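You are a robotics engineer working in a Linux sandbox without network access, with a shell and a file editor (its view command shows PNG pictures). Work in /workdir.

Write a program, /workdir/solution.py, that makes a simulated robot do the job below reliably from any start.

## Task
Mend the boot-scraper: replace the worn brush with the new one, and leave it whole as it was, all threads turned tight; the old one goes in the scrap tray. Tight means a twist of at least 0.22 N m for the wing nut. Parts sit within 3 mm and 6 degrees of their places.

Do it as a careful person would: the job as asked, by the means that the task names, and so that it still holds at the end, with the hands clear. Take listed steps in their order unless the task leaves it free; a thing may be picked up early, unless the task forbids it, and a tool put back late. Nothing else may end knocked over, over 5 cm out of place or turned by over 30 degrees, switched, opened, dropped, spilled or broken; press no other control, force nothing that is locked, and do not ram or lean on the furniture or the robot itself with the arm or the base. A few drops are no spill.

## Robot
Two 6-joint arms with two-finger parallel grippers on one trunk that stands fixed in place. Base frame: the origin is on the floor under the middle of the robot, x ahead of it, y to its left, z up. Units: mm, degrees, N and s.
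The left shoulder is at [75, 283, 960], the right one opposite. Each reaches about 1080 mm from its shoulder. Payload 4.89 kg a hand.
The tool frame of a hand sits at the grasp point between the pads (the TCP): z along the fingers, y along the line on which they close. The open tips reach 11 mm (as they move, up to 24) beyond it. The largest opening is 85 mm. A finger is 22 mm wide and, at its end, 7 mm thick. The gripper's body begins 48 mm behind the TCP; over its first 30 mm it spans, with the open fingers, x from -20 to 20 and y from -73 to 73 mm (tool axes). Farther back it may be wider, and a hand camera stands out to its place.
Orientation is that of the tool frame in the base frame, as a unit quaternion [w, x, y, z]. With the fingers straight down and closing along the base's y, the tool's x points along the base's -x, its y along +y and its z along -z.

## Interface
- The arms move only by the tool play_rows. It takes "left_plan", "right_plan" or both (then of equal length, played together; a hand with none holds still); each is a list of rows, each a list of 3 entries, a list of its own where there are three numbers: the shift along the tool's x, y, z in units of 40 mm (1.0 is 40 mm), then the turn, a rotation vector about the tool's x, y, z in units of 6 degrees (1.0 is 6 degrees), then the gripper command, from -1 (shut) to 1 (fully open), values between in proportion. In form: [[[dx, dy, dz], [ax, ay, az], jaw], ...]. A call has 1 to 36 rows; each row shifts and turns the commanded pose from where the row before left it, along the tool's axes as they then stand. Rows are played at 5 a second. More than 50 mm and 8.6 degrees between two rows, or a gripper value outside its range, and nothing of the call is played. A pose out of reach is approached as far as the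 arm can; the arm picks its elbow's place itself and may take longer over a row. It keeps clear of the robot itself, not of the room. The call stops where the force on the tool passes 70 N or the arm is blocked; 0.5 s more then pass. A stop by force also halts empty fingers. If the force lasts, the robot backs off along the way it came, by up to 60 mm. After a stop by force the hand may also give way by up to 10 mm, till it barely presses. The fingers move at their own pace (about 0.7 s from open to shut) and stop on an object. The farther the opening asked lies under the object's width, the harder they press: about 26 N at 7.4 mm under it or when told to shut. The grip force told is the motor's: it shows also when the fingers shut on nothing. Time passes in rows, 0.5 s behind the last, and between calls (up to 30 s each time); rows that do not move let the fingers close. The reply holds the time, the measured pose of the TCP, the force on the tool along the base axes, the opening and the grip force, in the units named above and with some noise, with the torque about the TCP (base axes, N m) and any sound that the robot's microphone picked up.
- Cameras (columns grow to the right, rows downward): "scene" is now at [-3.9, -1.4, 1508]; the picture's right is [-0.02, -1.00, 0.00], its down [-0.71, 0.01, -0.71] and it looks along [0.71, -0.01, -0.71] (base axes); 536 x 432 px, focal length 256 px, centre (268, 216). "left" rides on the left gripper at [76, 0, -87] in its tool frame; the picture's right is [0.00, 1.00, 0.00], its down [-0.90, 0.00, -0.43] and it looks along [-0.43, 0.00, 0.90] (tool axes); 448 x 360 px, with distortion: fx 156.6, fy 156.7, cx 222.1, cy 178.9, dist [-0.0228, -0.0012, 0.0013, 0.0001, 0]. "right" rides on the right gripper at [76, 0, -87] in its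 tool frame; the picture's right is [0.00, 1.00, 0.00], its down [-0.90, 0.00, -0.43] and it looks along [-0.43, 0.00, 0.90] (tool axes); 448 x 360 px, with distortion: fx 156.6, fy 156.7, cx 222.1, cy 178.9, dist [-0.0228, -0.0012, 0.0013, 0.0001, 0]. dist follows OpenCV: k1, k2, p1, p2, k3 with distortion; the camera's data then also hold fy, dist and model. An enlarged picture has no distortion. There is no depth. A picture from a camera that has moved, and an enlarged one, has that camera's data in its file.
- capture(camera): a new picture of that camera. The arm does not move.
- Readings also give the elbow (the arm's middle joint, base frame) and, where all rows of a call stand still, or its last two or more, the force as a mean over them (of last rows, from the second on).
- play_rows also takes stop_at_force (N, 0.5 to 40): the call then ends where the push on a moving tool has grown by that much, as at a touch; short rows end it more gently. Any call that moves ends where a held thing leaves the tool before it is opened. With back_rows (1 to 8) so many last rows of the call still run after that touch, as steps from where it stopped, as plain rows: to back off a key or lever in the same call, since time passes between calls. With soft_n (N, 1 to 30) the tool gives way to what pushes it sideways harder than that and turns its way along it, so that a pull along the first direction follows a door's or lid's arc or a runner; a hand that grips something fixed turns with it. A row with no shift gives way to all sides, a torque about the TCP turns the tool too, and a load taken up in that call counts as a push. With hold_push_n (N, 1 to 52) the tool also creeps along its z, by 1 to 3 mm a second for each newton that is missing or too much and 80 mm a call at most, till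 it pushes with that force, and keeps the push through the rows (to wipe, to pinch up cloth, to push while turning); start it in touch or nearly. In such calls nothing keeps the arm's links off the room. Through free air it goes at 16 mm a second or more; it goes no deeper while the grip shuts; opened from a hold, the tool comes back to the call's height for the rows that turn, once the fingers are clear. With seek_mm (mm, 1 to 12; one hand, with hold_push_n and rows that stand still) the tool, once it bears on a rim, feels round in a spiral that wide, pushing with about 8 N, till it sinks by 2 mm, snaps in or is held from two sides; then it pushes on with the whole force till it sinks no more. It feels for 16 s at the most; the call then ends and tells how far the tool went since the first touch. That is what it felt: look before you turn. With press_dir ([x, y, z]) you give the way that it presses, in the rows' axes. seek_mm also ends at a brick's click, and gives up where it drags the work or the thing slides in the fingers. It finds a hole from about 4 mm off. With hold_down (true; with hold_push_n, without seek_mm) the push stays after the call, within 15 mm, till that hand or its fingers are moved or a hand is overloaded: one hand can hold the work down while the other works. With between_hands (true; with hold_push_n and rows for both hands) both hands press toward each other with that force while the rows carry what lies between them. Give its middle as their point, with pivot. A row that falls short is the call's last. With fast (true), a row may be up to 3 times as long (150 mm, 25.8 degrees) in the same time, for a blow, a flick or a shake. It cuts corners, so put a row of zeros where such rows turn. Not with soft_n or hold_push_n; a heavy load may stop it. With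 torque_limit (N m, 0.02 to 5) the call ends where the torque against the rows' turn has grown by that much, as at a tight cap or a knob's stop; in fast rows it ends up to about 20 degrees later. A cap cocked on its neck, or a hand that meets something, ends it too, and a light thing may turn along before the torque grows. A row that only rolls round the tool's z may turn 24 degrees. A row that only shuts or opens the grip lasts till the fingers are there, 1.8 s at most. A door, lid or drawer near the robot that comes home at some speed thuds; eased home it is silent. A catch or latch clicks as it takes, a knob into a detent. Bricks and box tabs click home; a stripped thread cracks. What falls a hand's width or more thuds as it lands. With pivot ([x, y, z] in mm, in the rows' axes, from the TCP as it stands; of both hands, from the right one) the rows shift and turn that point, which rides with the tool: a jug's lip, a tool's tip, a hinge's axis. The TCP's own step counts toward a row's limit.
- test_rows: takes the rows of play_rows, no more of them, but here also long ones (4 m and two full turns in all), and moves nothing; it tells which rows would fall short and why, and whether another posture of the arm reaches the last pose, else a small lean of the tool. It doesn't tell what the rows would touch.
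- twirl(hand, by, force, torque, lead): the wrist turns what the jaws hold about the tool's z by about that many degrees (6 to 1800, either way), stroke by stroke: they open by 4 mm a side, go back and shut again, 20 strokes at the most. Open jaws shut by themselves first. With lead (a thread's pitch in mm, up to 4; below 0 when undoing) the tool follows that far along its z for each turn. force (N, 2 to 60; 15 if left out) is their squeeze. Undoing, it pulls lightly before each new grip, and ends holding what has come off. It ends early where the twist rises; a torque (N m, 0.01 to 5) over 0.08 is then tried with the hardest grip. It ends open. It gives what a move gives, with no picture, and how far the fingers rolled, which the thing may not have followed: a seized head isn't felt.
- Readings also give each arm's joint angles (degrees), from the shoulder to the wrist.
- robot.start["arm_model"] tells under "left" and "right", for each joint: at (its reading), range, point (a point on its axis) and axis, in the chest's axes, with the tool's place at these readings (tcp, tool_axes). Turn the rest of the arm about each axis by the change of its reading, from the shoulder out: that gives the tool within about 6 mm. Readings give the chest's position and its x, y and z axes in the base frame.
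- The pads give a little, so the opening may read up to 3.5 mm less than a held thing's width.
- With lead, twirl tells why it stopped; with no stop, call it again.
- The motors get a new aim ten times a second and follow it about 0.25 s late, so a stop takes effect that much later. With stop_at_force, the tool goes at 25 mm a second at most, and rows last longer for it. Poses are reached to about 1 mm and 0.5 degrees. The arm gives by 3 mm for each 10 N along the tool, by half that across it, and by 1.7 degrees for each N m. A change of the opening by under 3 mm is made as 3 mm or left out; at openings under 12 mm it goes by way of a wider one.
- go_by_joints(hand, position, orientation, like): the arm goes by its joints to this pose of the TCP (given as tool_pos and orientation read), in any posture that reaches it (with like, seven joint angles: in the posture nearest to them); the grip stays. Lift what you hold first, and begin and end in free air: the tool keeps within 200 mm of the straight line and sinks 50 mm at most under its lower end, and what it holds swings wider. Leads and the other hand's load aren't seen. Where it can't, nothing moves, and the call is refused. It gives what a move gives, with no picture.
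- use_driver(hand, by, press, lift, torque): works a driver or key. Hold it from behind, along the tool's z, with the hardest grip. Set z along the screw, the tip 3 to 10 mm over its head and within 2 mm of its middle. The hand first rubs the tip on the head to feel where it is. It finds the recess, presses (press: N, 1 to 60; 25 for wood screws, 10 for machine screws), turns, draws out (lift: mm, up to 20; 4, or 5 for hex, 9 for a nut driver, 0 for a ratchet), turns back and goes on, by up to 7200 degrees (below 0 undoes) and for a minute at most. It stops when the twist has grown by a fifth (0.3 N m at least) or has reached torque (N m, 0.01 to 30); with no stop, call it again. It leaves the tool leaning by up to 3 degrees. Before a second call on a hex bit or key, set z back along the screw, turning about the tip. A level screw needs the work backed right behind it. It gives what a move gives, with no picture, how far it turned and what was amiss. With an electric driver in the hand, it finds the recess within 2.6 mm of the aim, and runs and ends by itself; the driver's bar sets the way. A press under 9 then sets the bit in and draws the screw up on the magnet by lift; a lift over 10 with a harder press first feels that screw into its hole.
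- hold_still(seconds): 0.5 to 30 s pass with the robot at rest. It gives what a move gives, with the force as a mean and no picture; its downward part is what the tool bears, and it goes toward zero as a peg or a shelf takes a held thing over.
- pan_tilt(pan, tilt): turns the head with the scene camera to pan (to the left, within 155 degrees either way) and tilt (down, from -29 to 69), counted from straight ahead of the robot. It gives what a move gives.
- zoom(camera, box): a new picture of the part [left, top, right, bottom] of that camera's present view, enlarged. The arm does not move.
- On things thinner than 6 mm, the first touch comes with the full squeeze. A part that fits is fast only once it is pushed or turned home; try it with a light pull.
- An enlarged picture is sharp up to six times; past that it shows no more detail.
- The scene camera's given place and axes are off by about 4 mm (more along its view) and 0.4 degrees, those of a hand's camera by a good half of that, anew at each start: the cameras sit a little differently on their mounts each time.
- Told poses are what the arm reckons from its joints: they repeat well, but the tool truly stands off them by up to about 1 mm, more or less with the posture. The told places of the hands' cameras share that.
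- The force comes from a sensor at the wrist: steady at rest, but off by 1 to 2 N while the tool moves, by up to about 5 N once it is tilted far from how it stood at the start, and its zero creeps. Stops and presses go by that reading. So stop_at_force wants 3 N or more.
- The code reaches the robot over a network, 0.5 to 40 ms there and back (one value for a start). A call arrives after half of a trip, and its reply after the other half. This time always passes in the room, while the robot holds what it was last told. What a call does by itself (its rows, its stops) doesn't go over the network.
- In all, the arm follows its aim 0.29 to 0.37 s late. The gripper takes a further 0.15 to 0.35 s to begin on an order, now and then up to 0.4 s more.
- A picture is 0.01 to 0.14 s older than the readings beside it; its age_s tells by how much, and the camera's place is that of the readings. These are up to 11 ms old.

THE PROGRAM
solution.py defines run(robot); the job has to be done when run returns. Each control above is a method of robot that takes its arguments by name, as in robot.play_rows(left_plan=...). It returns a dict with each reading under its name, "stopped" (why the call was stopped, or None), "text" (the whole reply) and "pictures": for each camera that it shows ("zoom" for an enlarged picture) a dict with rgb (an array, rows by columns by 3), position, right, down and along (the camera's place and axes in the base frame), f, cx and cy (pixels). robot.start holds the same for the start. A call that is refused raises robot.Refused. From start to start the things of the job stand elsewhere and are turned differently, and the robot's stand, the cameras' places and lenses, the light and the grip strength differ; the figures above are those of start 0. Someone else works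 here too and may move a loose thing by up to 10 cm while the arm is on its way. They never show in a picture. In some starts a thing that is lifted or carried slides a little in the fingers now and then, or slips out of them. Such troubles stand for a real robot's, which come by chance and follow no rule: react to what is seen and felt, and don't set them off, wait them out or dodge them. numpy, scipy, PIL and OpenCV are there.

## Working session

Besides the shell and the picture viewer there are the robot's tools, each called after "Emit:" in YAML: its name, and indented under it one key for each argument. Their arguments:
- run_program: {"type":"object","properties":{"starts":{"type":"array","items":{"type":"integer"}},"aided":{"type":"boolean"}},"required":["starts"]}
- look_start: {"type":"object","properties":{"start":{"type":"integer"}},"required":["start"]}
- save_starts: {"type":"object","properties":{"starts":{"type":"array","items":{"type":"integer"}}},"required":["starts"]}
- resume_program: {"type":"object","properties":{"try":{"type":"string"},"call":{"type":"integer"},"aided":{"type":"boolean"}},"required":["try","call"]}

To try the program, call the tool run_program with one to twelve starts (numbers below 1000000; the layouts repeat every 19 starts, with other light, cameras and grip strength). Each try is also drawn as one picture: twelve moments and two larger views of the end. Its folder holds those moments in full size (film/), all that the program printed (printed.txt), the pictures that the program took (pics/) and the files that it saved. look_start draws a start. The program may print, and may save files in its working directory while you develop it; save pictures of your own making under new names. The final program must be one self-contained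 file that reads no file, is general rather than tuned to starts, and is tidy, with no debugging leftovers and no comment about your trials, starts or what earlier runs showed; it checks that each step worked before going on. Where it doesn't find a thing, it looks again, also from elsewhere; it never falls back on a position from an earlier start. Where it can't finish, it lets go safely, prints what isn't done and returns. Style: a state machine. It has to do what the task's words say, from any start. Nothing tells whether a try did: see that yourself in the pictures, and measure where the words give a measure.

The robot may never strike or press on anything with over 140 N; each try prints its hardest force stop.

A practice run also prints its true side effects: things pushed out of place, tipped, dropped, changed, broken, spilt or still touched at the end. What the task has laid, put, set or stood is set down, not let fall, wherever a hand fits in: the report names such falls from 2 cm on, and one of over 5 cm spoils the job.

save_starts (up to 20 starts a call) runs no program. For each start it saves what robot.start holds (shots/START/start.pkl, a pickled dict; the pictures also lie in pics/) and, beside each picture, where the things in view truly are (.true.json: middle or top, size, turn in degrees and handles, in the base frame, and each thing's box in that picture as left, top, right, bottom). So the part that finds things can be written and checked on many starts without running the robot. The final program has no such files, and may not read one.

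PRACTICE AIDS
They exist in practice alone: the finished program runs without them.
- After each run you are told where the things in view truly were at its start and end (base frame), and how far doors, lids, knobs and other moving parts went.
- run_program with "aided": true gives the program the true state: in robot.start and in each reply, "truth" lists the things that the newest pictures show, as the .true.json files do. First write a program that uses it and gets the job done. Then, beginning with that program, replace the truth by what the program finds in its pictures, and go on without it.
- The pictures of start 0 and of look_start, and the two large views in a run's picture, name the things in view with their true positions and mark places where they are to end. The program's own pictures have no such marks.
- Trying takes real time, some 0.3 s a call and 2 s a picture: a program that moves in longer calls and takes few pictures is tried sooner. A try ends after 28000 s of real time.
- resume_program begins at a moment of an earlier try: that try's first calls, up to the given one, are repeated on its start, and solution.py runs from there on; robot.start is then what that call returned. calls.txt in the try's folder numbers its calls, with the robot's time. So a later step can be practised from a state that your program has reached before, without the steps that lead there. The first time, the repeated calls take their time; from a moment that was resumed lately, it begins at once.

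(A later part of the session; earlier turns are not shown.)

```bash
cd /workdir && cat src/c_view.py src/dl_locate.py
```

```text
# ---------------------------------------------------------------- pictures

class View:
    """A picture with its camera. `mount` corrects the camera's told pose, in the camera's axes."""

    def __init__(self, picture, bench, mount=None, blockers=()):
        self.rgb = np.asarray(picture["rgb"], np.float32)
        self.told = np.eye(4)
        axes = np.array([picture["right"], picture["down"], picture["along"]], float).T
        self.told[:3, :3] = Rotation.from_matrix(axes).as_matrix()
        self.told[:3, 3] = np.subtract(picture["position"], (0, 0, bench))
        self.mount = np.zeros(6) if mount is None else mount
        self.focal = np.array([picture["f"], picture.get("fy") or picture["f"]], float)
        self.centre = np.array([picture["cx"], picture["cy"]], float) - 0.5
        self.dist = picture.get("dist")
        self.size = np.array(self.rgb.shape[1::-1])
        self.blockers = list(blockers)
        self.smooth = cv2.GaussianBlur(np.sqrt(self.rgb + 8), (0, 0), 0.8)

    def camera(self, mount=None):
        return self.told @ nudge(self.mount if mount is None else mount)

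    def eye(self):
        return self.camera()[:3, 3]

    def pixels(self, points, mount=None):
        local = apply(inverse(self.camera(mount)), points)
        flat = local[..., :2] / np.maximum(local[..., 2:], 1.0)
        if self.dist is not None:
            k1, k2, p1, p2, k3 = self.dist
            x, y = flat[..., 0].clip(-2.5, 2.5), flat[..., 1].clip(-2.5, 2.5)
            r2 = np.minimum(x * x + y * y, 6.0)
            gain = 1 + r2 * (k1 + r2 * (k2 + r2 * k3))
            flat = np.stack([x * gain + 2 * p1 * x * y + p2 * (r2 + 2 * x * x),
                             y * gain + 2 * p2 * x * y + p1 * (r2 + 2 * y * y)], -1)
        return flat * self.focal + self.centre

    def sees(self, points, margin=4):
        """Which points lie in the picture and behind none of the blockers."""
        pixels = self.pixels(points)
        inside = ((pixels > margin) & (pixels < self.size - 1 - margin)).all(-1)
        return inside & ~hidden(points, self.eye(), self.blockers)

    def scale(self, point):
        """Pixels per mm at a point."""
        return self.focal[0] / max(apply(inverse(self.camera()), point)[2], 1.0)

    def box_round(self, points, margin):
        """The zoom box that shows the points with a margin (mm) round them."""
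        pixels = self.pixels(points).clip(0, self.size)
        low, high = pixels.min(0), pixels.max(0)
        span = high - low + 2 * margin * self.scale(np.mean(points, axis=0))
        half = self.size * np.clip((span / self.size).max(), 1 / 6, 1) / 2
        middle = np.clip((low + high) / 2, half, self.size - half)
        return [int(round(value)) for value in (*(middle - half), *(middle + half))]


def sample(image, pixels, border=cv2.BORDER_REPLICATE):
    """The image's values at an array of pixels."""
    flat = pixels.reshape(-1, 2).astype(np.float32)
    padded = np.vstack([flat, np.zeros((-len(flat) % 512, 2), np.float32)]).reshape(-1, 512, 2)
    values = cv2.remap(image, padded, None, cv2.INTER_LINEAR, borderMode=border)
    return values.reshape(-1, *image.shape[2:])[:len(flat)].reshape(pixels.shape[:-1] + image.shape[2:])


# ---------------------------------------------------------------- measuring by edges

def visible_edges(shape, at, view):
    """The shape's edge samples that the view shows, with their normals in the picture."""
    points, tangents, surfaces = shape.edges[:, :3], shape.edges[:, 3:6], shape.edges[:, 6:]
    eye = apply(inverse(at), view.eye())
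    across = np.cross(eye - points, tangents)
    outline = np.abs((across * surfaces).sum(1)) > 0.99 * np.linalg.norm(across, axis=1)
    along = view.pixels(apply(at, points + 0.1 * tangents)) - view.pixels(apply(at, points))
    length = np.linalg.norm(along, axis=1)
    keep = (outline | ~surfaces.any(1)) & (length > 0.03 * view.scale(at[:3, 3]))
    keep &= ~hidden(points, eye, shape.solids) & view.sees(apply(at, points))
    along = along[keep] / length[keep, None]
    return points[keep], np.stack([-along[:, 1], along[:, 0]], 1)


def nearest_edges(view, pixels, normals, reach):
    """For each pixel the offset of the likeliest edge along its normal, and how clear that is (0 to 1)."""
    offsets = np.arange(-np.ceil(reach) - 1, np.ceil(reach) + 1.01, 0.5)
    tangents = np.stack([normals[:, 1], -normals[:, 0]], 1)
    line = pixels[:, None] + offsets[:, None] * normals[:, None]
    colours = sum(sample(view.smooth, line + side * tangents[:, None]) for side in (-1.2, 0, 1.2)) / 3
    contrast = np.linalg.norm(colours[:, 2:] - colours[:, :-2], axis=2)
    offsets, left, middle, right = offsets[2:-2], contrast[:, :-2], contrast[:, 1:-1], contrast[:, 2:]
    clearness = (middle ** 2 / (middle ** 2 + 0.5 ** 2)) * ((middle >= left) & (middle > right))
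    merit = clearness * np.sqrt(middle) * np.exp(-1.5 * (offsets / reach) ** 2)
    pick = np.arange(len(pixels)), merit.argmax(1)
    bend = np.minimum(left[pick] - 2 * middle[pick] + right[pick], -1e-6)
    between = np.clip(0.5 * (left[pick] - right[pick]) / bend, -0.5, 0.5)
    return offsets[pick[1]] + 0.5 * between, clearness[pick]


def fit_edges(shape, start, views, spread, axes=None, reaches=(2.0, 1.2, 0.8, 0.5, 0.4), mount_spread=()):
    """Moves the shape until its edges lie on those in the views.

    `spread` tells how far it may stray from `start` along and about the `axes` (a pose; by default
    the base's axes at the shape); `reaches` are the search widths (mm) of the passes. With
    `mount_spread`, the views' shared mount correction is fitted as well.
    Returns the pose and the share of the edges that were matched.
    """
    axes = pose(start[:3, 3]) if axes is None else axes
    local = inverse(axes) @ start
    spreads = np.concatenate([spread, mount_spread]).clip(1e-4)
    state = np.concatenate([np.zeros(6), views[0].mount])[:len(spreads)]
    matched = 0.0
    for reach in reaches:
        at, found = axes @ nudge(state) @ local, []
        for view in views:
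            points, normals = visible_edges(shape, at, view)
            if len(points) >= 12:
                pixels, width = view.pixels(apply(at, points)), max(reach * view.scale(at[:3, 3]), 1.6)
                offsets, clearness = nearest_edges(view, pixels, normals, width)
                found.append((view, points, normals, pixels + offsets[:, None] * normals, clearness, width))
        if not found:
            return start, 0.0

        def misses(values):
            trial, mount = axes @ nudge(values) @ local, values[6:] if len(mount_spread) else None
            return np.concatenate([((view.pixels(apply(trial, points), mount) - goals) * normals).sum(1) / width
                                   for view, points, normals, goals, _, width in found])

        clearness = np.concatenate([entry[4] for entry in found])
        miss = misses(state)
        slopes = np.stack([(misses(state + 0.01 * unit) - miss) / 0.01 for unit in np.eye(len(state))], 1)
        step = np.zeros(len(state))
        for cut in (1.0, 0.7, 0.5, 0.4, 0.3, 0.3):
            weights = clearness / (1 + ((miss + slopes @ step) / cut) ** 2) ** 2
            step = -np.linalg.solve(slopes.T @ (slopes * weights[:, None]) + np.diag(spreads ** -2.0),
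                                    slopes.T @ (weights * miss) + state / spreads ** 2)
        state += step
        if len(mount_spread):
            views[0].mount[:] = state[6:]
        matched = float(np.mean(clearness * (np.abs(miss + slopes @ step) < 0.6)))
    return axes @ nudge(state) @ local, matched


def search_edges(shape, start, view, ranges, axes=None):
    """The pose with most edge contrast on a grid round `start`; `ranges` are the grid's half widths."""
    axes = pose(start[:3, 3]) if axes is None else axes
    step = max(shape.spacing / 2, max(ranges[:3]) / 18)
    turn_step = np.degrees(1.5 * step / np.linalg.norm(shape.corners, axis=1).max())
    grids = [np.linspace(-half, half, 2 * int(np.ceil(half / size)) + 1)
             for half, size in zip(ranges, [step] * 3 + [turn_step] * 3)]
    shifts = np.array(list(itertools.product(*grids[:3]))) @ axes[:3, :3].T
    turned = [axes @ pose(turn=turn) @ inverse(axes) @ start for turn in itertools.product(*grids[3:])]
    dx, dy = (cv2.Sobel(view.smooth, cv2.CV_32F, *order, scale=0.125) for order in ((1, 0), (0, 1)))
    tensor = np.stack([(dx * dx).sum(2), (dx * dy).sum(2), (dy * dy).sum(2)], 2)
    tensor /= tensor[..., :1] + tensor[..., 2:] + 0.2
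    tensor = cv2.GaussianBlur(tensor, (0, 0), max(0.35 * step * view.scale(start[:3, 3]), 0.5))
    scores = np.zeros((len(turned), len(shifts)))
    for row, at in zip(scores, turned):
        points, normals = visible_edges(shape, at, view)
        if len(points) >= 12:
            every = max(1, len(points) // 90)
            points, (nx, ny) = points[::every], normals[::every].T
            values = sample(tensor, view.pixels(apply(at, points) + shifts[:, None]), cv2.BORDER_CONSTANT)
            across = values[..., 0] * nx * nx + 2 * values[..., 1] * nx * ny + values[..., 2] * ny * ny
            row[:] = (2 * across - values[..., 0] - values[..., 2]).mean(1)
    turn, shift = np.unravel_index(scores.argmax(), scores.shape)
    return shifted(turned[turn], *shifts[shift])


def measure(shape, start, view, ranges, axes=None):
    """Searches for the shape near `start` and fits it; returns the pose and the matched share."""
    best = search_edges(shape, start, view, ranges, axes)
    step = max(shape.spacing / 2, max(ranges[:3]) / 18)
    reaches = [max(share * step, 0.4) for share in (1.4, 1.0, 0.6, 0.4, 0.3)]
    return fit_edges(shape, best, [view], np.minimum(ranges, 3.0), axes, reaches)


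# ---------------------------------------------------------------- measuring by the bristles' pattern

class Tufts:
    """The pattern of a brush's tufts, on the half that the hand's camera sees."""

    def __init__(self, view, at):
        near = np.sign(apply(inverse(at), view.eye())[0])
        self.grid = np.array(list(itertools.product(near * np.arange(-10.0, 75), np.arange(-21.0, 22), [41.0])))
        self.middle = pose(self.grid.mean(0))
        self.known = sample(self.pattern(view, at), view.pixels(apply(at, self.grid)))
        self.known /= np.mean(self.known ** 2)

    def pattern(self, view, at):
        """The picture with its brightness and contrast evened out."""
        blur, values = 4 * view.scale((at @ self.middle)[:3, 3]), view.smooth.sum(-1)
        values -= cv2.GaussianBlur(values, (0, 0), blur)
        return values / np.sqrt(cv2.GaussianBlur(values * values, (0, 0), blur) + 0.1)

    def follow(self, view, start):
        """The brush shifted and tipped between the pads until the pattern matches, and how well it does."""
        pattern = self.pattern(view, start)

        def moved(along, across, up, pitch):
            return start @ self.middle @ pose((along, across, up), (0, pitch, 0)) @ inverse(self.middle)

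        def likeness(points, known):
            return (sample(pattern, view.pixels(points), cv2.BORDER_CONSTANT) * known).mean(-1)

        alongs = np.arange(-20.0, 21)
        others = [(0, up, pitch) for up in range(-30, 11, 2) for pitch in range(-20, 21, 2)]
        scores = np.array([likeness(apply(moved(0, *other), self.grid[::7]) + alongs[:, None, None] * start[:3, 0],
                                    self.known[::7]) for other in others])
        other, along = np.unravel_index(scores.argmax(), scores.shape)
        simplex = (alongs[along], *others[other]) + np.eye(5, 4)
        fit = minimize(lambda move: -likeness(apply(moved(*move), self.grid), self.known), simplex[-1],
                       method="Nelder-Mead", options={"initial_simplex": simplex, "xatol": 0.02})
        return moved(*fit.x), -fit.fun


# ---------------------------------------------------------------- finding a part that lies anyhow

class Relief:
    """How high the known things, given as shapes with their poses, stand over the bench."""

    CORNER, CELL, CELLS = np.array([200.0, -1000.0]), 2.0, (600, 1000)

    def __init__(self, known, swell=1):
        self.known = known
        self.heights = np.zeros(self.CELLS, np.float32)
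        hulls = [apply(at, hull) for shape, at in known for hull in shape.hulls]
        for hull in sorted(hulls, key=lambda corners: corners[:, 2].max()):
            outline = np.rint((hull[:, :2] - self.CORNER) / self.CELL).astype(np.int32)[:, ::-1]
            cv2.fillConvexPoly(self.heights, cv2.convexHull(outline), float(hull[:, 2].max()))
        self.heights = cv2.dilate(self.heights, np.ones((swell, swell), np.uint8))

    def cells(self, points):
        return np.rint((points[..., :2] - self.CORNER) / self.CELL).astype(int).clip(0, np.subtract(self.CELLS, 1))

    def clearance(self, points):
        """How far the points are over whatever is under them."""
        return points[..., 2] - self.heights[tuple(np.moveaxis(self.cells(points), -1, 0))]

    def highest(self, point, radius):
        (x0, y0), (x1, y1) = self.cells(point - radius), self.cells(point + radius) + 1
        return self.heights[x0:x1, y0:y1].max()


class Clues:
    """What a view tells of a missing part. For each of its solids and each pixel: toward 1 where the solid's
    colour fits better than what should show there without the part, toward -1 where it fits worse."""

    def __init__(self, view, shape, relief):
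        self.view = view
        pixels = np.stack(np.meshgrid(*(np.arange(0, size, 2) for size in view.size)), -1)
        ends = apply(view.camera(), 2000 * np.dstack([(pixels - view.centre) / view.focal, np.ones(pixels.shape[:2])]))
        solids = [("dark", planes) for planes in view.blockers]
        solids += [pair for other, at in relief.known for pair in zip(other.colours, placed(other.solids, at))]
        hits = np.stack([first_hit(view.eye(), ends, planes) for _, planes in solids])
        self.depth = 2000 * hits.min(0).clip(None, 1).astype(np.float32)
        bare, scale = self.depth == 2000, view.focal[0] / view.eye()[2]
        odds = colour_odds(view, 0.6 * shape.spacing * scale, pixels[bare])
        odds = {colour: value[::2, ::2] for colour, value in odds.items()}
        bench, green = np.zeros(bare.shape, np.uint8), ndimage.binary_opening(odds["bench"] > 0.2, iterations=2)
        if green.any():
            cv2.fillConvexPoly(bench, cv2.convexHull(cv2.findNonZero(green.astype(np.uint8))), 1)
        others = 0.02
        for colour, value in odds.items():
            due = np.array([name == colour for name, _ in solids])[hits.argmin(0)] & ~bare
            due |= bare & ((colour == "bench") | (bench == 0) & (colour not in ("gold", "red")))
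            others = others + value * np.maximum(ndimage.maximum_filter(due, 2 * int(1.5 * scale) + 3), 0.1)
        self.layers = np.stack([(odds[colour] - others) / (odds[colour] + others) for colour in shape.colours])

    def at(self, points, solids):
        """The clues for points of the part's solids."""
        columns, rows = np.moveaxis(np.rint(self.view.pixels(points) / 2).astype(int), -1, 0)
        inside = (rows >= 0) & (rows < self.depth.shape[0]) & (columns >= 0) & (columns < self.depth.shape[1])
        rows, columns = rows * inside, columns * inside
        shown = inside & (apply(inverse(self.view.camera()), points)[..., 2] < self.depth[rows, columns] + 4)
        return np.where(shown, self.layers[solids, rows, columns], -0.15)


def likeness_of(shape, turns, centres, clues, relief, count):
    """How well each pose, a turn and a place for the shape's centre, agrees with the clues and rests on something."""
    samples = shape.surface[::max(1, len(shape.surface) // count)]
    matrices = turns.as_matrix().swapaxes(1, 2)
    points, normals = (samples[:, :3] - shape.centre) @ matrices + centres[:, None], samples[:, 3:6] @ matrices
    heights = relief.clearance(points) / shape.spacing
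    scores = -2.0 * (heights < -1) - 0.04 * (heights.min(1, keepdims=True) - 2).clip(0, 10)
    for clue in clues:
        sight = clue.view.eye() - centres[:, None]
        facing = ((normals * sight).sum(-1) / np.linalg.norm(sight, axis=-1)).clip(0)
        scores += 4 * facing * clue.at(points, samples[:, 6].astype(int)) / len(clues)
    return scores.mean(1)


def likely_poses(shape, clues, relief, middle, halves, avoid=()):
    """The poses within a box that agree best with the clues, best first, each with its likeness."""
    spots = middle + RANDOM.uniform(-1, 1, (200000, 3)) * halves
    heights = relief.clearance(spots)
    spots = spots[(heights > 0) & (heights < 1.2 * shape.radius)]
    for other in avoid:
        spots = spots[np.linalg.norm(spots - other, axis=1) > 1.5 * shape.radius + 10]
    promise = np.mean([np.max([clue.at(spots, solid) for solid in range(len(shape.solids))], 0) for clue in clues], 0)
    spots = spots[np.argsort(-promise)[:1000]]
    turns = Rotation.random(6000, RANDOM)
    centres = spots[(len(spots) * RANDOM.random(6000) ** 2).astype(int)] - turns.apply(
        0.5 * (RANDOM.choice(shape.surface[:, :3], 6000) - shape.centre))
    for keep, count, step in ((400, 60, 0.3), (150, 100, 0.16), (60, 200, 0.08), (30, 400, 0.04)):
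        scores = likeness_of(shape, turns, centres, clues, relief, count)
        best = np.argsort(-scores)[:keep]
        turns, centres, scores = turns[best], centres[best], scores[best]
        for _ in range(24):
            steps = step * RANDOM.normal(size=(2, keep, 3)) * (RANDOM.random((2, keep, 3)) < 0.5)
            tried = (turns * Rotation.from_rotvec(steps[0] * shape.radius / shape.girths),
                     centres + 0.6 * shape.radius * steps[1])
            found = likeness_of(shape, *tried, clues, relief, count)
            for other in avoid:
                found[np.linalg.norm(tried[1] - other, axis=1) < shape.radius] = -np.inf
            better = (found > scores)[:, None]
            turns = Rotation.from_quat(np.where(better, tried[0].as_quat(), turns.as_quat()))
            centres, scores = np.where(better, tried[1], centres), np.maximum(found, scores)
    return [(pose(centres[i], np.degrees(turns[i].as_rotvec())) @ pose(-shape.centre), scores[i])
            for i in np.argsort(-scores)]


def fit_freely(shape, start, views):
    """Fits the edges of a shape that may lie anyhow."""
    size = shape.radius / 22
    return fit_edges(shape, start, views, [3 * size ** 0.5] * 3 + [6] * 3, pose(apply(start, shape.centre)),
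                     size ** 0.7 * np.array([2.5, 2, 1.4, 1, 0.7, 0.5, 0.4]))
```

```bash
cd /workdir && cat src/g_sight.py src/f_things.py src/fr_grips.py
```

```text
# ---------------------------------------------------------------- seeing where things are

EDGE_MATCH, SURE_MATCH = 0.4, 0.6
FOUND = 0.65                # of edges and colours together
STUD = stud_shape()


class Workplace:
    """The arms, the things, and the ways of finding out where the things are."""

    def __init__(self, robot):
        self.robot = robot
        self.arms = left, right = Arm(robot, "left"), Arm(robot, "right")
        self.scraper = Thing("boot-scraper", scraper_shape(), 360, 0.55)
        self.tray = Thing("scrap tray", tray_shape(), 180, 0.45)
        self.worn = Part("worn brush", BRUSH, brush_shape("grey", "dark"), left, 0, PLATE_TOP)
        self.new = Part("new brush", BRUSH, brush_shape("wood", "gold"), right, 0, PLATE_TOP, "bench")
        self.blocks = {arm.sign: Part(f"{arm.side} side brush", BLOCK, block_shape(), arm, arm.sign,
                                      BLOCK_TOP - BLOCK_HEIGHT) for arm in self.arms}
        self.nuts = {arm.sign: Part(f"{arm.side} wing nut", NUT, nut_shape(), arm, arm.sign, BLOCK_TOP)
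                     for arm in self.arms}
        self.parts = [self.worn, self.new, *self.blocks.values(), *self.nuts.values()]

    def seat(self, part):
        return self.scraper.at @ part.seat

    def stud(self, side):
        return self.scraper.at @ pose((0, side * STUD_OFFSET, STUD_TOP))

    def note_stud(self, side, at):
        """Shifts the scraper so that this stud stands at the pose."""
        self.scraper.at = shifted(self.scraper.at, *(at[:2, 3] - self.stud(side)[:2, 3]))

    def on_a_stud(self, part):
        holes = apply(part.at, part.kind.holes)
        return any(np.hypot(*(hole - self.stud(side)[:3, 3])[:2]) < 5 and hole[2] < STUD_TOP + 1
                   for hole in holes for side in (1, -1)) and tilt_of(part.at) < 10

    def in_tray(self, part):
        """Whether the part lies flat in the tray."""
        corners = apply(inverse(self.tray.at), part.corners())
        return (np.abs(corners) < (*self.tray.shape.corners.max(0)[:2], TRAY_FLOOR + part.kind.width + 5)).all()

    def relief(self, without, swell=3):
        """The relief of all that is known to stand on the bench, but for one part."""
        known = [(thing.shape, thing.at) for thing in (self.scraper, self.tray)]
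        known += [(part.shape, self.seat(part) if part.where == "seat" else part.at)
                  for part in self.parts if part is not without and part.where in ("seat", "bench", "tray")]
        return Relief(known, swell)

    def overreach(self, arm, tool):
        """How far the arm gets into the space behind the scraper, where other things stand."""
        joints = [middle + (radius, 0, 0) for middle, radius in arm.joints(tool)]
        x, y, z = apply(inverse(self.scraper.at), np.vstack([apply(tool, hand_shape(OPEN).corners), *joints])).T
        return float(((x - 95 - 0.25 * z) * (np.abs(y) < 330) * (z < 340)).max().clip(0))

    def rest(self, arm):
        """Takes the hand out of the other hand's way and out of the head's view; a load stays over the bench."""
        if not arm.resting:
            y = arm.sign * 420 + (0 if self.scraper.at is None else self.scraper.at[1, 3])
            if arm.held:
                arm.travel(at_point(arm.tool, (self.scraper.at[0, 3] - 80, y, 200)))
            else:
                arm.travel(at_point(DOWN, (480, y, 340)))
            arm.resting = True

    # rough places

    def head_plans(self, middle, halves, cell):
        """Maps from the head's camera: as it stands, then turned."""
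        corners = np.array([(middle[0] + x * halves[0], middle[1] + y * halves[1], 0)
                            for x in (-1, 1) for y in (-1, 1)])
        for pan in (None, 0, 25, -25):
            for arm in self.arms:
                self.rest(arm)
            if pan is not None:
                self.robot.pan_tilt(pan=pan, tilt=45)
            bench = np.mean([arm.bench for arm in self.arms])
            box = View(self.robot.capture(camera="scene")["pictures"]["scene"], bench).box_round(corners, 30)
            yield Plan(View(self.robot.zoom(camera="scene", box=box)["pictures"]["zoom"], bench), middle, halves, cell)

    def plans_round(self, thing, arm):
        """Maps of the bench round the thing's last place: from the hand, the head, and the hand elsewhere."""
        middle, cell = thing.at[:2, 3].copy(), min(thing.shape.spacing, 3.0) + 0.5
        half = 150 + np.linalg.norm(thing.shape.corners[:, :2], axis=1).max()

        def from_hand(x, y):
            tool = arm.tool if arm.held else hand_pose(0)
            x = min(middle[0] + x, self.scraper.at[0, 3] + 40) - (140 if arm.held else 0)
            arm.travel(arm.within_reach(at_point(tool, (x, middle[1] + y, 250))))
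            return Plan(arm.look(), middle, (half, half), cell)

        yield from_hand(0, 0)
        yield next(self.head_plans(middle, (half, half), cell))
        for y in (140, -140):
            yield from_hand(-40, y)

    def find(self, thing, plan):
        """Takes the thing's rough place from the map, if the map shows it."""
        yaws = np.arange(-60, 61, 3) if thing is self.scraper else np.arange(0, thing.period, 4)
        at, score = plan.find(thing.shape, yaws)
        if score > thing.likeness:
            thing.at, thing.measured = at, False
        return score > thing.likeness

    def sight(self, thing, arm, close_look):
        """Measures by `close_look`; where that does not see what it expects, searches for the thing first."""
        if not (thing.measured and close_look()):
            thing.measured, last = False, thing.at
            if not any(self.find(thing, plan) and close_look() for plan in self.plans_round(thing, arm)):
                thing.at = last
                raise Trouble(f"the {thing.name} is not to be seen")
            thing.measured = True

    # lost parts

    def views_of(self, arm, middle, halves, places, height):
        """Pictures of a box from places round it, with the empty hand."""
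        corners = middle + np.array(list(itertools.product((-1, 1), repeat=3))) * halves
        views = []
        for x, y in middle[:2] + places:
            arm.travel(arm.within_reach(at_point(DOWN, (min(x + 76, self.scraper.at[0, 3] + 30), y, height))))
            views.append(arm.look(corners))
        return views

    def guesses(self, part, relief):
        """Poses at which a lost part may lie: on its studs, then by its colours in ever wider views."""
        arm, shape, last = part.arm, part.shape, part.middle()
        if part.kind is BRUSH and distance(part.at, self.seat(part)) < 20:
            yield self.seat(part)
        for shift in ((0, 0), (-30, 280 * arm.sign), (-30, -280 * arm.sign), (-60, 0)):
            middle, halves = np.array([*last[:2] + shift, 60]), np.array([230, 230, 60])
            views = self.views_of(arm, middle, halves, [(-120, 110), (-120, -110), (0, 0)], max(arm.safe_height(), 230))
            clues, tried = [Clues(view, shape, relief) for view in views], []
            for _ in range(2):
                at, likeness = likely_poses(shape, clues, relief, middle, halves, tried)[0]
                if likeness > 0:
                    tried.append(apply(at, shape.centre))
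                    yield at

    def make_out(self, part, guess, relief):
        """Looks closely for the part about the guess; returns its pose if it is there."""
        arm, shape, middle = part.arm, part.shape, apply(guess, part.shape.centre)
        corners = apply(guess, shape.corners)
        height = max(corners[:, 2].max() + 50, 160)
        views = self.views_of(arm, middle, np.ptp(corners, axis=0) / 2 + 12, [(0, -110), (-130, 0), (0, 110)], height)
        at, matched = fit_freely(shape, guess, views)
        if part.kind is BRUSH and matched > 0.55 and distance(at, self.seat(part)) < 4 and tilt_of(at) < 7:
            return at
        clues = [Clues(view, shape, relief) for view in views]
        starts = likely_poses(shape, clues, relief, middle, 0.5 * shape.radius + 8)[::3]
        fits = [(at, matched)] + [fit_freely(shape, start, views) for start, _ in starts]
        poses, matches = np.array([at for at, _ in fits]), np.array([matched for _, matched in fits])
        turns, centres = Rotation.from_matrix(poses[:, :3, :3]), (poses @ [*shape.centre, 1])[:, :3]
        merits = matches + likeness_of(shape, turns, centres, clues, relief, 400)
        return poses[merits.argmax()] if merits.max() > FOUND else None

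    # close looks

    def look_at(self, thing, arm, tool_for, reach=10.0, turn=6.0, rise=0.0):
        """Measures the thing from the tool pose that `tool_for` gives for its place; tells whether it is there."""
        for _ in range(3):
            arm.travel(arm.within_reach(tool_for()))
            view = arm.look(thing.corners(), reach)
            at, matched = measure(thing.shape, thing.at, view, (reach, reach, rise, 0, 0, turn))
            if matched < EDGE_MATCH:
                return False
            near = distance(at, thing.at) < 0.7 * reach and angle_between(at, thing.at) < max(0.8 * turn, 4)
            thing.at = at
            if near or turn >= thing.period / 2:
                return True
        return False

    def look_at_stud(self, side, arm, tool):
        """Measures a stud's tip from the robot's side, past what the hand holds."""
        block, tip, reach = self.blocks[side], self.stud(side), 10.0
        tools = [arm.aimed_at(tool, tip[:3, 3], ahead, -aside * self.scraper.at[:3, 0])
                 for ahead in (45, 10, -25) for aside in (60, 90)]
        arm.travel(arm.best_view(tools, apply(tip, STUD.corners * (2, 2, 1))))
        if block.where == "seat":
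            seat = self.seat(block)
            view = arm.look(apply(seat, block.shape.corners[:8]), reach)
            at, matched = measure(block.shape, seat, view, (reach, reach, 0, 0, 0, 5))
            if matched < EDGE_MATCH:
                return False
            tip, reach = at_height(at, STUD_TOP), 2.5
        tip, matched = measure(STUD, tip, arm.look(apply(tip, STUD.corners), reach), (reach, reach, 0, 0, 0, 0))
        if matched < EDGE_MATCH:
            return False
        self.note_stud(side, tip)
        return True

    def look_at_studs(self, arm, tool):
        """Measures both studs, and with them the scraper's turn."""
        tips = {}
        for side in (arm.sign, -arm.sign):
            if not self.look_at_stud(side, arm, tool):
                return False
            tips[side] = self.stud(side)[:3, 3]
        line = tips[1] - tips[-1]
        if abs(np.linalg.norm(line) - 2 * STUD_OFFSET) > 2.5:
            return False
        middle = (tips[1] + tips[-1]) / 2
        self.scraper.at = upright((*middle[:2], 0), np.degrees(np.arctan2(-line[0], line[1])))
        return True

    def view_of_load(self, part):
        return part.arm.look(apply(part.arm.tool @ part.in_hand, part.shape.corners), 8, past_load=False)

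    def fit_load(self, part, start, view, pitch, roll=0.0):
        spread = (3, 0.8, 3, 0.5, pitch, 0.3 + roll / 3)
        return fit_edges(part.shape, start, [view], spread, part.arm.tool, (2.5, 1.6, 1.0, 0.7, 0.5, 0.4, 0.4))

    def learn_tufts(self, part):
        """Notes how the bristles look while the gripped brush still lies flat."""
        view = self.view_of_load(part)
        at, matched = self.fit_load(part, part.arm.tool @ part.in_hand, view, 0)
        self.note_load(part, at, matched)
        part.tufts = Tufts(view, at)

    def look_at_load(self, part):
        """Measures how the part sits between the fingers. If it cannot be made out there, it counts as askew."""
        view, start = self.view_of_load(part), part.arm.tool @ part.in_hand
        self.note_load(part, *(part.tufts.follow(view, start) if part.tufts else self.find_load(part, view, start)))

    def find_load(self, part, view, start):
        """Searches for a held nut or side brush by its edges: where it was, then where it may have slid."""
        roll = 0 if part.kind is BLOCK else 28 if part.arm.width < NUT.width - 10 else 6
        near, wide, fits = (2.5, 1.2, 2, 0, 2, roll), (14, 0.75, 12, 0, 20, min(roll, 6)), []
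        for sunk, ranges in ((0, near), (2, wide), (22, wide)):
            at = search_edges(part.shape, shifted(start, z=-sunk), view, ranges, part.arm.tool)
            fits.append(self.fit_load(part, at, view, 3, roll))
            if fits[-1][1] > SURE_MATCH:
                break
        return max(fits, key=lambda fit: fit[1])

    def note_load(self, part, at, matched):
        tool = part.arm.tool
        if matched < EDGE_MATCH:
            part.where, part.grip = "askew", Grip(tool, part.in_hand, part.arm.width, 0)
            raise Trouble(f"the {part.name} cannot be made out between the fingers")
        part.in_hand = inverse(tool) @ at

    def calibrate(self, arm):
        """Learns how the camera sits on the hand from views round the side brush, and the bench's height by touch."""
        block, nut = self.blocks[arm.sign], self.nuts[arm.sign]
        arm.grip(OPEN)

        def views_round():
            block.at, views, places = self.seat(block), [], []
            arm.mount[:] = 0
            for yaw, ahead in ((90, 0), (0, 0), (-90, 0), (-90, 45)):
                tool = self.scraper.at @ pose((0, arm.sign * STUD_OFFSET, 0)) @ hand_pose(TRAVEL_HEIGHT + 8, yaw)
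                arm.travel(arm.within_reach(tool @ pose((-ahead / 2, -ahead, 0))))
                views.append(arm.look(block.corners()[:8], 12))
                at, matched = measure(block.shape, block.at, views[-1], (14, 14, 0, 0, 0, 4))
                if matched < EDGE_MATCH / 2:
                    return None
                places.append(at)
            block.at = shifted(places[0], *((places[2][:3, 3] - places[0][:3, 3]) / 2))
            arm.mount[:3] = (block.at[:3, 3] - places[0][:3, 3]) @ views[0].told[:3, :3]
            return views if fit(views) else None

        def fit(views):
            block.at, matched = fit_edges(block.shape, block.at, views, (3, 3, 0, 0, 0, 2), None,
                                          (4, 3, 2, 1.2, 0.8, 0.5, 0.4), (2.5, 2.5, 2.5, 0.25, 0.25, 0.25))
            return matched > EDGE_MATCH

        seen = []
        self.sight(self.scraper, arm, lambda: seen.append(views_round()) or seen[-1])
        views = seen[-1]
        nut.at, matched = measure(nut.shape, at_height(block.at, BLOCK_TOP), views[1], (2, 2, 0, 0, 0, 90))
        if matched < EDGE_MATCH:
            raise Trouble(f"the {nut.name} is not on its side brush")
        self.scraper.at = upright(self.scraper.at[:3, 3], yaw_of(block.at @ inverse(block.seat)))
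        self.note_stud(arm.sign, nut.at)
        straddle = min((nut.at @ hand_pose(fingertip_reach(32), yaw) for yaw in (0, 180)),
                       key=lambda tool: abs(arm.twist(tool)))
        arm.travel(at_height(straddle, TRAVEL_HEIGHT + 8))
        arm.grip(32.0)
        arm.move(shifted(straddle, z=12), 15)
        if not arm.feel(shifted(straddle, z=-12), 3):
            raise Trouble(f"the fingers did not touch the {block.name}")
        error = arm.tool[2, 3] - straddle[2, 3]
        arm.bench += error
        for view in views:
            view.told[2, 3] -= error
        arm.mount[:3] += error * views[0].told[2, :3]
        arm.move(shifted(arm.tool, z=8))
        arm.calibrated = fit(views)
        if not arm.calibrated:
            raise Trouble(f"the {arm.side} camera's views do not agree")


# ---------------------------------------------------------------- the things of the job

@dataclass(frozen=True)
class Kind:
    """How a kind of part is taken."""
    width: float            # between the pads
    opening: float          # of the fingers round it
    grip_height: float      # of the tool over its foot
    grip_yaws: tuple
    hover: float            # of the tool over the grip, for a look
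    press: float            # that tells that it has come down
    leans: tuple            # of the tool, to gain reach
    parking: tuple          # its place by the scraper, on the side of positive y
    room: float             # of bare bench that it needs all round
    pinches: tuple          # makeshift grips: a point between the pads, the axis across them, the width
    rests: tuple            # stable attitudes, upright first: what points up, and from how far off it settles
    holes: tuple = ((0, 0, 0),)


NUT = Kind(40.0, 58.0, 25.0, (90, -90), 35.0, 3.0, (0,), (-65, 200), 14.0,
           pinches=(((0, 0, 14), 0, 40), ((0, 0, 6), 1, 16), ((0, 0, 11), 2, 22)),
           rests=(((0, 0, 1), 25), ((0, 0.891, -0.454), 20), ((0, -0.891, -0.454), 20)))
BLOCK = Kind(54.0, 70.0, 58.0, (0,), 70.0, 4.0, (0, -10, 10, -16, 16), (0, 186), 7.0,
             pinches=(((0, 0, 35), 1, 54), ((0, 0, 52), 1, 54), ((0, 0, 18), 1, 54), ((11.5, 0, 46), 0, 63),
                      ((0, 0, 12), 0, 40), ((0, 0, 35), 2, 70)),
             rests=(((0, 0, 1), 15), ((1, 0, 0), 20), ((0, 1, 0), 15), ((0, -1, 0), 15)))
BRUSH = Kind(54.0, 66.0, 25.0, (0, 180), 130.0, 7.0, (0, 10, 15, 20, 25, 30), (-20, 400), 7.0,
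             pinches=(*(((x, 0, 9), 1, 54) for x in (0, -35, 35)),
                      *(((x, y, 21), 2, 42) for x in (0, -35, 35) for y in (-14, 14))),
             rests=(((0, 0, 1), 45), ((0, 1, 0), 30), ((0, -1, 0), 30), ((0, 0, -1), 20)),
             holes=((-STUD_OFFSET, 0, 0), (STUD_OFFSET, 0, 0)))
HUB_WIDTH, HUB_OPENING, HUB_GRIP_HEIGHT = 16.0, 52.0, 26.5
RELEASE = 18.0              # by which the fingers open to let a part go, at the most


class Thing:
    """Something on the bench. `period` is the turn after which it looks the same,
    and `likeness` how well its colours have to match for it to count as found."""

    def __init__(self, name, shape, period, likeness=0.38):
        self.name, self.shape, self.period, self.likeness = name, shape, period, likeness
        self.at = None
        self.measured = False

    def corners(self):
        return apply(self.at, self.shape.corners)

    def middle(self):
        return apply(self.at, self.shape.centre)


class Part(Thing):
    """A part of the scraper. `seat` is its place in the scraper's axes; `stud` is +1, -1 or 0 for both.

    `where` is "seat", "thread", "hand", "bench" or "tray"; after a mishap also "lost" (to be searched for),
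    "astray" (found, but not put there) or "askew" (in a makeshift grip).
    """

    def __init__(self, name, kind, shape, arm, stud, height, where="seat"):
        super().__init__(name, shape, 360 // len(kind.grip_yaws))
        self.kind, self.arm, self.stud, self.where = kind, arm, stud, where
        self.seat = upright((0, stud * STUD_OFFSET, height), 0 if kind is NUT else -90 * (stud or 1))
        self.hand_yaw = {NUT: 90, BLOCK: -90 * stud, BRUSH: 90 * arm.sign}[kind]     # over the seat
        self.parking = None
        self.in_hand = None
        self.grip = None
        self.tufts = None

    def top(self):
        """How high the work may stand, with this part wherever it is."""
        if self.where == "lost":
            return max(2 * self.shape.radius, STUD_TOP + 2 * self.shape.centre[2])
        return max(self.corners()[:, 2].max() if self.where == "astray" else 0, STUD_TOP)

    def feet(self):
        """The heights of the held part's holes, at their lower rims."""
        return apply(self.arm.tool @ self.in_hand, self.kind.holes)[:, 2]


# ---------------------------------------------------------------- makeshift grips

MOST_LEAN = 65
PAD_SPOTS = sorted(itertools.product((19, 13, 9, 6, 4, 2.5), (0, -5, 5, -8, 8)),      # from the tip and the middle
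                   key=lambda spot: (-min(spot[0], 11 - abs(spot[1])), abs(spot[1]) - spot[0]))


@dataclass
class Grip:
    tool: np.ndarray
    in_hand: np.ndarray
    width: float
    cost: float

    @property
    def opening(self):
        return min(self.width + 12, OPEN)


def hand_frames(part):
    """The tool at each pinch's point, at all leans. A pinch that is nearly level may also be taken level."""
    for point, axis, width in part.kind.pinches:
        middle = apply(part.at, point)
        hinge, angle = tipping(part.at[:3, axis], UP)
        slope = angle - 90
        for righted in [0] * int(abs(slope) < 50) + [slope] * int(3 < abs(slope) < 30):
            at = pose(middle, righted * hinge) @ pose(-middle) @ part.at
            for sign, lean in itertools.product((1, -1), range(-60, 61, 6)):
                tool = pose(middle)
                tool[:3, :3] = np.column_stack([-sign * hinge, sign * at[:3, axis], np.cross(at[:3, axis], hinge)])
                tool = tool @ pose(turn=(0, lean, 0))
                cost = 0.4 * (np.linalg.norm(point - part.shape.centre) + abs(righted) + tilt_of(tool @ DOWN))
                yield Grip(tool, inverse(tool) @ at, width, cost)


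def deepest_grip(part, frame, relief):
    """The frame, shifted to get as much of the pads on the part as there is room for; None if there is none."""
    arm, width, opening = part.arm, frame.width, frame.opening
    for depth, aside in PAD_SPOTS:
        tool = frame.tool @ pose((aside, 0, depth - fingertip_reach(width)))
        spare = relief.clearance(apply(tool, hand_shape(width).points)).min() - 0.3
        tool = shifted(tool, *-np.clip(spare, 0, 4) * way_out(tool))
        if arm.fits(tool, width, relief) and arm.comes_and_goes(tool):
            in_hand = inverse(tool) @ frame.tool @ frame.in_hand
            way_in = [shifted(tool, *back * way_out(tool)) for back in (0, 12, 25, 45, 70, 110)]
            hands = [(inverse(in_hand), width + 3)] + [(inverse(part.at) @ at, opening) for at in way_in]
            if (all(arm.fits(at, opening, relief) for at in way_in) and
                    all(gap(apply(at, hand_shape(size).points), part.shape.solids).min() > 0.5 for at, size in hands)):
                return Grip(tool, in_hand, width, frame.cost + 1.5 * (19 - depth + abs(aside)))
    return None


def way_down(part, grip):
    """How the part, held like this, is best let go over the origin: its pose, and how far that is from ideal."""
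    in_hand, hand = grip.in_hand, hand_shape(grip.opening).corners
    load, centre = apply(in_hand, part.shape.corners), apply(in_hand, part.shape.centre)
    for up, tolerance in part.kind.rests:
        axis, angle = tipping(in_hand[:3, :3] @ up, -UP)
        for tipped in range(0, tolerance + 1, 5):
            lean = max(angle - tipped, 0)
            tool = DOWN @ pose(turn=lean * axis)
            foot = apply(tool, load)[:, 2].min()
            lowest = min(apply(tool, hand)[:, 2].min() + 1, apply(tool, CAMERA_MIDDLE)[2] - CAMERA_RADIUS - 1)
            fall = apply(tool, centre)[2] - foot + ((part.shape.corners - part.shape.centre) @ up).min()
            if lean <= MOST_LEAN and lowest > foot - 2 and fall < 16:
                at = shifted(tool, *-apply(tool, centre)[:2], -foot) @ in_hand
                return at, 100 * (1 - up[2]) + tipped + 0.3 * lean
    return None, np.inf


def makeshift_grips(part, relief, overreach):
    """The grips in which the part can be taken and let go again, the best first; close ones by chance."""
    grips = filter(None, (deepest_grip(part, frame, relief) for frame in hand_frames(part)))
    rated = [(grip.cost + way_down(part, grip)[1] + 3 * overreach(grip.tool) + RANDOM.uniform(0, 6), grip)
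             for grip in grips]
    return [grip for cost, grip in sorted(rated, key=lambda pair: pair[0]) if cost < np.inf]


def way_to_draw(part, relief, middle_x):
    """The shut hand on top of the part, and a shift that takes both into the open and toward `middle_x`."""
    arm, points = part.arm, apply(part.at, part.shape.points)
    middle, tips, sunk = points.mean(0), hand_shape(0).solids[::2], min(relief.clearance(points).min(), 0)
    around = middle + np.concatenate([(part.shape.radius + more) * SPOKES for more in (5, 15, 25, 35)])
    shifts = sorted((shift for shift in 35 * SPOKES
                     if all(relief.clearance(points + share * shift).min() > sunk - 2 for share in (0.3, 0.6, 1))),
                    key=lambda shift: (relief.clearance(around + shift) < -0.5 * middle[2]).sum()
                    + 0.4 * max(abs(middle[0] + shift[0] - middle_x), 60) + RANDOM.uniform(0, 4))
    for shift, lean, aside, yaw in itertools.product(shifts[:6], (0, -10, -20), (0, 5, 10, 15), range(-90, 91, 30)):
        tool = pose(middle + aside * shift / 35, (0, lean, 0)) @ hand_pose(0, yaw)
        local = apply(inverse(tool), points)
        under = gap(local * (1, 1, 0), tips) < 0
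        if under.any():
            tool = tool @ pose((0, 0, local[under, 2].min() - fingertip_reach(0)))
            if all(arm.reaches(at) and arm.fits(at, 0, relief) for at in (tool, shifted(tool, *shift))):
                return tool, shift
    return None, None
```

```bash
cd /workdir && sed -n 1,330p src/h_job.py
```

```text
# ---------------------------------------------------------------- the job

TIGHT = 0.38                # N m; well over the least that counts as tight
GATE = 192.0                # from the scraper's middle, along the line of the studs
LOWEST_CARRY = 50.0
SIDE_ROOM = 780.0           # for the arms, from the scraper's middle: little more than the bench
TRIES = 10                  # for each step of the agenda


class Job(Workplace):
    """The state machine. Each state is a method that returns the next state."""

    def __init__(self, robot):
        super().__init__(robot)
        nuts, blocks = self.nuts, self.blocks
        self.agenda = [(nuts[1], "bench"), (nuts[-1], "bench"), (blocks[-1], "bench"), (blocks[1], "bench"),
                       (self.worn, "tray"), (self.new, "seat"),
                       (blocks[-1], "seat"), (blocks[1], "seat"), (nuts[1], "seat"), (nuts[-1], "seat")]
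        self.troubles = 0

    @property
    def part(self):
        return self.agenda[0][0]

    @property
    def goal(self):
        return self.agenda[0][1]

    @property
    def arm(self):
        return self.part.arm

    def run(self, state):
        while state:
            try:
                state = state()
            except (Trouble, self.robot.Refused) as trouble:
                print(f"{state.__name__}: {trouble}")
                self.troubles += 1
                state = self.recover if self.troubles < TRIES else self.give_up

    # ---- states

    def survey(self):
        """Finds the scraper, the tray and the new brush with the head's camera."""
        middle, halves = (800, 0), (400, 800)
        self.find(self.scraper, Plan(View(self.robot.start["pictures"]["scene"], BENCH_HEIGHT), middle, halves, 5))
        missing = [self.scraper, self.tray, self.new]
        for plan in self.head_plans(middle, halves, 5):
            missing = [thing for thing in missing if not self.find(thing, plan)]
            if not missing:
                for arm in self.arms:
                    arm.side_limit = arm.sign * self.scraper.at[1, 3] + SIDE_ROOM
                return self.choose
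        print("Not to be found: " + ", ".join(thing.name for thing in missing))
        return self.give_up

    def choose(self):
        """Picks the state that brings the agenda's first part nearer to its goal."""
        while self.agenda and self.part.where == self.goal:
            self.agenda.pop(0)
            self.troubles = 0
        if not self.agenda:
            return self.finish
        if self.troubles >= TRIES:
            return self.give_up
        for arm in self.arms:
            if arm is not self.arm:
                self.rest(arm)
        if not self.arm.calibrated:
            return self.learn_camera
        part, where = self.part, self.part.where
        self.arm.tallest = part.top()
        if where == "lost":
            return self.search
        if where in ("bench", "astray") and (self.hides_stud(part) or self.grip_for(part, part.at) is None):
            return self.take_anyhow
        if (self.goal == "bench" or where == "askew") and part.parking is None:
            return self.find_parking
        if where == "askew":
            return self.set_right
        if where == "hand":
            return self.put_on if self.goal == "seat" else self.lay_down
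        if part.kind is NUT and where in ("seat", "thread"):
            return self.reach_nut
        return self.pick_up

    def learn_camera(self):
        """Calibrates the hand's camera, and measures with it what lies on its side of the bench."""
        arm = self.arm
        if arm is self.new.arm:
            self.calibrate(arm)
            self.sight(self.new, arm, lambda: self.look_at(self.new, arm, lambda: self.over(self.new, 200)))
        else:
            self.calibrate(arm)
            self.sight_tray()
        return self.choose

    def find_parking(self):
        part = self.part
        if not self.find_place(part, [part.grip if part.where == "askew" else None]):
            raise Trouble(f"there is no bare place for the {part.name}")
        return self.choose

    def reach_nut(self):
        """Finds a nut on its stud and brings the open fingers down beside it."""
        nut, arm = self.part, self.arm
        arm.grip(HUB_OPENING)
        self.sight_nut(nut)
        hub = self.hub_grip(nut)
        arm.travel(at_height(hub, arm.tool[2, 3]))
        if arm.feel(hub, 8, 5):
            raise Trouble(f"the fingers met something beside the {nut.name}")
        return self.screw_on if self.goal == "seat" else self.unscrew

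    def unscrew(self):
        nut, arm = self.part, self.arm
        for _ in range(20):
            stroke = self.take_hub(nut)
            arm.play(arm.roll_rows(stroke, pitch=THREAD_PITCH))
            self.note_turn(nut, stroke)
            if not arm.feel(shifted(arm.tool, z=10), 5):
                self.hold(nut, inverse(hand_pose(HUB_GRIP_HEIGHT)))
                return self.choose
        raise Trouble(f"the {nut.name} does not come off")

    def pick_up(self):
        """Takes an upright part in its usual grip, after a look at where it is to go."""
        part, arm, kind = self.part, self.arm, self.part.kind
        arm.grip(OPEN)
        if self.goal == "tray":
            self.sight_tray()
        elif self.goal == "seat" and not self.on_a_stud(part):
            self.sight_studs(part)
        self.sight_part(part)
        grip = self.grip_for(part, part.at)
        if grip is None:
            raise Trouble(f"the usual grip on the {part.name} cannot be taken")
        tool = part.at @ grip
        arm.travel(arm.within_reach(at_height(tool, arm.tool[2, 3])))
        arm.grip(kind.opening)
        arm.move(at_height(tool, part.corners()[:, 2].max() + 30), 25)
        self.take(part, tool, inverse(grip), kind.width)
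        if kind is BRUSH:
            self.learn_tufts(part)
        if self.on_a_stud(part):
            self.slide(part, STUD_TOP + 8)
        return self.choose

    def lay_down(self):
        """Sets the part on the bench or into the tray."""
        part, arm = self.part, self.arm
        if part.kind is NUT:
            self.look_at_load(part)
        if self.goal == "tray":
            place = self.tray_place()
            arm.travel(at_height(place @ inverse(part.in_hand), arm.safe_height()))
        else:
            place = self.turned_for(part, part.parking, 0)
            self.carry(part, place @ inverse(part.in_hand))
        self.set_down(part, place, self.goal)
        self.sight_part(part)
        return self.choose

    def put_on(self):
        """Brings the part over its stud or studs."""
        part, arm = self.part, self.arm
        if part.kind is BRUSH:
            self.swing(part)
        else:
            self.carry(part, self.over_seat(part, 0))
        arm.travel(self.over_seat(part, STUD_TOP + 9))
        self.look_at_load(part)
        part.at = self.seat(part)
        return self.start_thread if part.kind is NUT else self.slide_down

    def slide_down(self):
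        """Works a brush over the studs' tips and shoulders, then lowers it to its seat."""
        part, arm = self.part, self.arm
        for level in (STUD_TOP, STUD_SHOULDER):
            for radius in (1.3, 1.8, 2.4):
                arm.move(self.over_seat(part, level + 1.5), 4)
                arm.wiggle(self.over_seat(part, level - 4), radius)
                self.look_at_load(part)
                if part.feet().max() < level - 2.2:
                    break
            else:
                raise Trouble(f"the {part.name} does not go over a stud")
        height = part.seat[2, 3]
        self.slide(part, height + 5)
        if not arm.feel(self.over_seat(part, height - 8), part.kind.press):
            raise Trouble(f"the {part.name} did not come down on its seat")
        self.let_go(part, "seat")
        self.sight_part(part)
        return self.choose

    def start_thread(self):
        """Sets the nut on the stud's tip, turns it under a light push, and pulls to try the thread."""
        nut, arm = self.part, self.arm
        arm.move(self.over_seat(nut, STUD_TOP + 3), 4)
        if not arm.feel(self.over_seat(nut, STUD_TOP - 5), 3):
            raise Trouble(f"the {nut.name} missed its stud")
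        nut.at = upright(self.stud(nut.stud)[:3, 3], yaw_of(arm.tool @ nut.in_hand))
        arm.play(arm.roll_rows(180, 15), hold_push_n=4)
        if not arm.feel(shifted(arm.tool, z=10), 8):
            raise Trouble(f"the thread did not take the {nut.name}")
        self.note_turn(nut, 180)
        arm.held, nut.where = None, "thread"
        return self.screw_on

    def screw_on(self):
        """Runs the nut down until it bears, slowly for the last turn."""
        nut, arm = self.part, self.arm
        for _ in range(16):
            stroke = self.take_hub(nut)
            before, step = arm.twist(arm.tool), 10 if nut.at[2, 3] > BLOCK_TOP + THREAD_PITCH else 5
            bears = arm.play(arm.roll_rows(stroke, step, THREAD_PITCH), torque_limit=0.2)
            self.note_turn(nut, before - arm.twist(arm.tool))
            if bears:
                return self.tighten
        raise Trouble(f"the {nut.name} does not come to bear")

    def tighten(self):
        """Turns on in small steps until the twist is reached, and looks that the nut sits on the side brush."""
        nut, arm = self.part, self.arm
        if arm.twist(arm.tool) < 70 - WRIST_TURN:
            self.take_hub(nut)
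        twists = [0.0, 0.0]
        while min(twists[-2:]) < TIGHT:
            if len(twists) > 40 or arm.twist(arm.tool) < -WRIST_TURN or len(twists) > 12 and max(twists) < 0.12:
                raise Trouble(f"the {nut.name} does not get tight")
            twists.append(arm.wring(4 if twists[-1] < 0.2 else 2 if twists[-1] < TIGHT else 0.5))
        arm.grip(HUB_OPENING)
        self.sight_nut(nut)
        if nut.at[2, 3] > BLOCK_TOP + 2.5:
            raise Trouble(f"the {nut.name} stands over its seat")
        nut.where = "seat"
        print(f"The {nut.name} is tight: {max(twists):.2f} N m.")
        return self.choose

    def search(self):
        """Looks for a part that has fallen, has been left to settle or is not where it was left."""
        part, arm = self.part, self.arm
        arm.grip(OPEN)
        relief, last = self.relief(part, 1), part.middle()
        for guess in self.guesses(part, relief):
            at = self.make_out(part, guess, relief)
            if at is not None:
                part.at, part.where = at, "astray"
                if part.kind is NUT and self.on_a_stud(part) and at[2, 3] < STUD_TOP - 2.5:
                    part.where = "thread"
                elif self.goal == "tray" and self.in_tray(part) and last[2] < part.middle()[2] + 20:
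                    part.where = "tray"
                elif tilt_of(at) < 5 and at[2, 3] < 2.5:
                    part.at = at_height(levelled(at), 0)
                    part.where = "bench" if distance(at, self.usual_parking(part)) < 40 else "astray"
                return self.choose
        print(f"The {part.name} is not to be found.")
        return self.give_up

    def take_anyhow(self):
        """Takes a part that the usual grip cannot, in a way that lets it be set down better."""
        part, arm = self.part, self.arm
        self.troubles += 1
        if self.goal == "tray":
            self.sight_tray()
        if part.where == "bench":
            self.sight_part(part)
        grips = makeshift_grips(part, self.relief(part), lambda tool: self.overreach(arm, tool))
        if not (grips and self.find_place(part, grips[:8])):
            return self.draw_out
        tool = part.grip.tool
        arm.grip(part.grip.opening)
        arm.travel(shifted(tool, *WAY_OUT * way_out(tool)))
        self.take(part, tool, part.grip.in_hand, part.grip.width)
        part.where = "askew"
        if arm.feel(shifted(arm.tool, z=45), 15, 4):
            raise Trouble(f"the {part.name} is caught on something")
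        return self.choose

    def draw_out(self):
        """Draws a part that the fingers cannot get round toward the open, under their shut tips."""
        part, arm = self.part, self.arm
        tool, shift = way_to_draw(part, self.relief(part), self.scraper.at[0, 3] - 60)
        part.where = "lost"
        if tool is None:
            raise Trouble(f"the fingers cannot get at the {part.name}")
        arm.grip(0.0)
        arm.travel(shifted(tool, z=12))
        if arm.feel(shifted(tool, z=-6), 3):
            arm.play(arm.rows_along(arm.way_to(shifted(arm.tool, *shift), 2)), hold_push_n=4,
                     press_dir=list(-arm.tool[2, :3]))
        arm.rise()
        return self.choose

    def set_right(self):
        """Lets a part in a makeshift grip settle at its place, to be looked at afresh."""
        part, arm = self.part, self.arm
        arm.travel(shifted(part.parking @ inverse(part.in_hand), z=60))
        self.set_down(part, part.parking, "lost")
        return self.choose

    def recover(self):
        """Lifts the hand clear, with the part if it still has it, to go on with a fresh look."""
        part, arm = self.part, self.arm
        if self.scraper.at is None or self.tray.at is None or self.new.at is None:
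            return self.survey
        part.parking = None
        if not arm.held:
            arm.grip(min(max(arm.opening, arm.width + 20), OPEN))
        elif part.where == "hand":
            self.look_at_load(part)
            part.at = arm.tool @ part.in_hand
            if self.on_a_stud(part):
                self.slide(part, STUD_TOP + 8)
        arm.feel(arm.within_reach(at_height(arm.tool, max(arm.safe_height(), arm.tool[2, 3]))), 15, 5)
        if part.where == "hand" and self.goal == "seat":
            self.sight_studs(part)
        return self.choose

    def give_up(self):
        """Sets down what is held, takes the hands away and tells what is left."""
        for arm in self.arms:
            try:
                if arm.held:
                    arm.travel(at_point(arm.tool, self.usual_parking(arm.held)[:2, 3]))
                    arm.feel(at_height(arm.tool, 10), 4, 3)
                    self.let_go(arm.held, "lost")
                self.rest(arm)
            except (Trouble, self.robot.Refused) as trouble:
```

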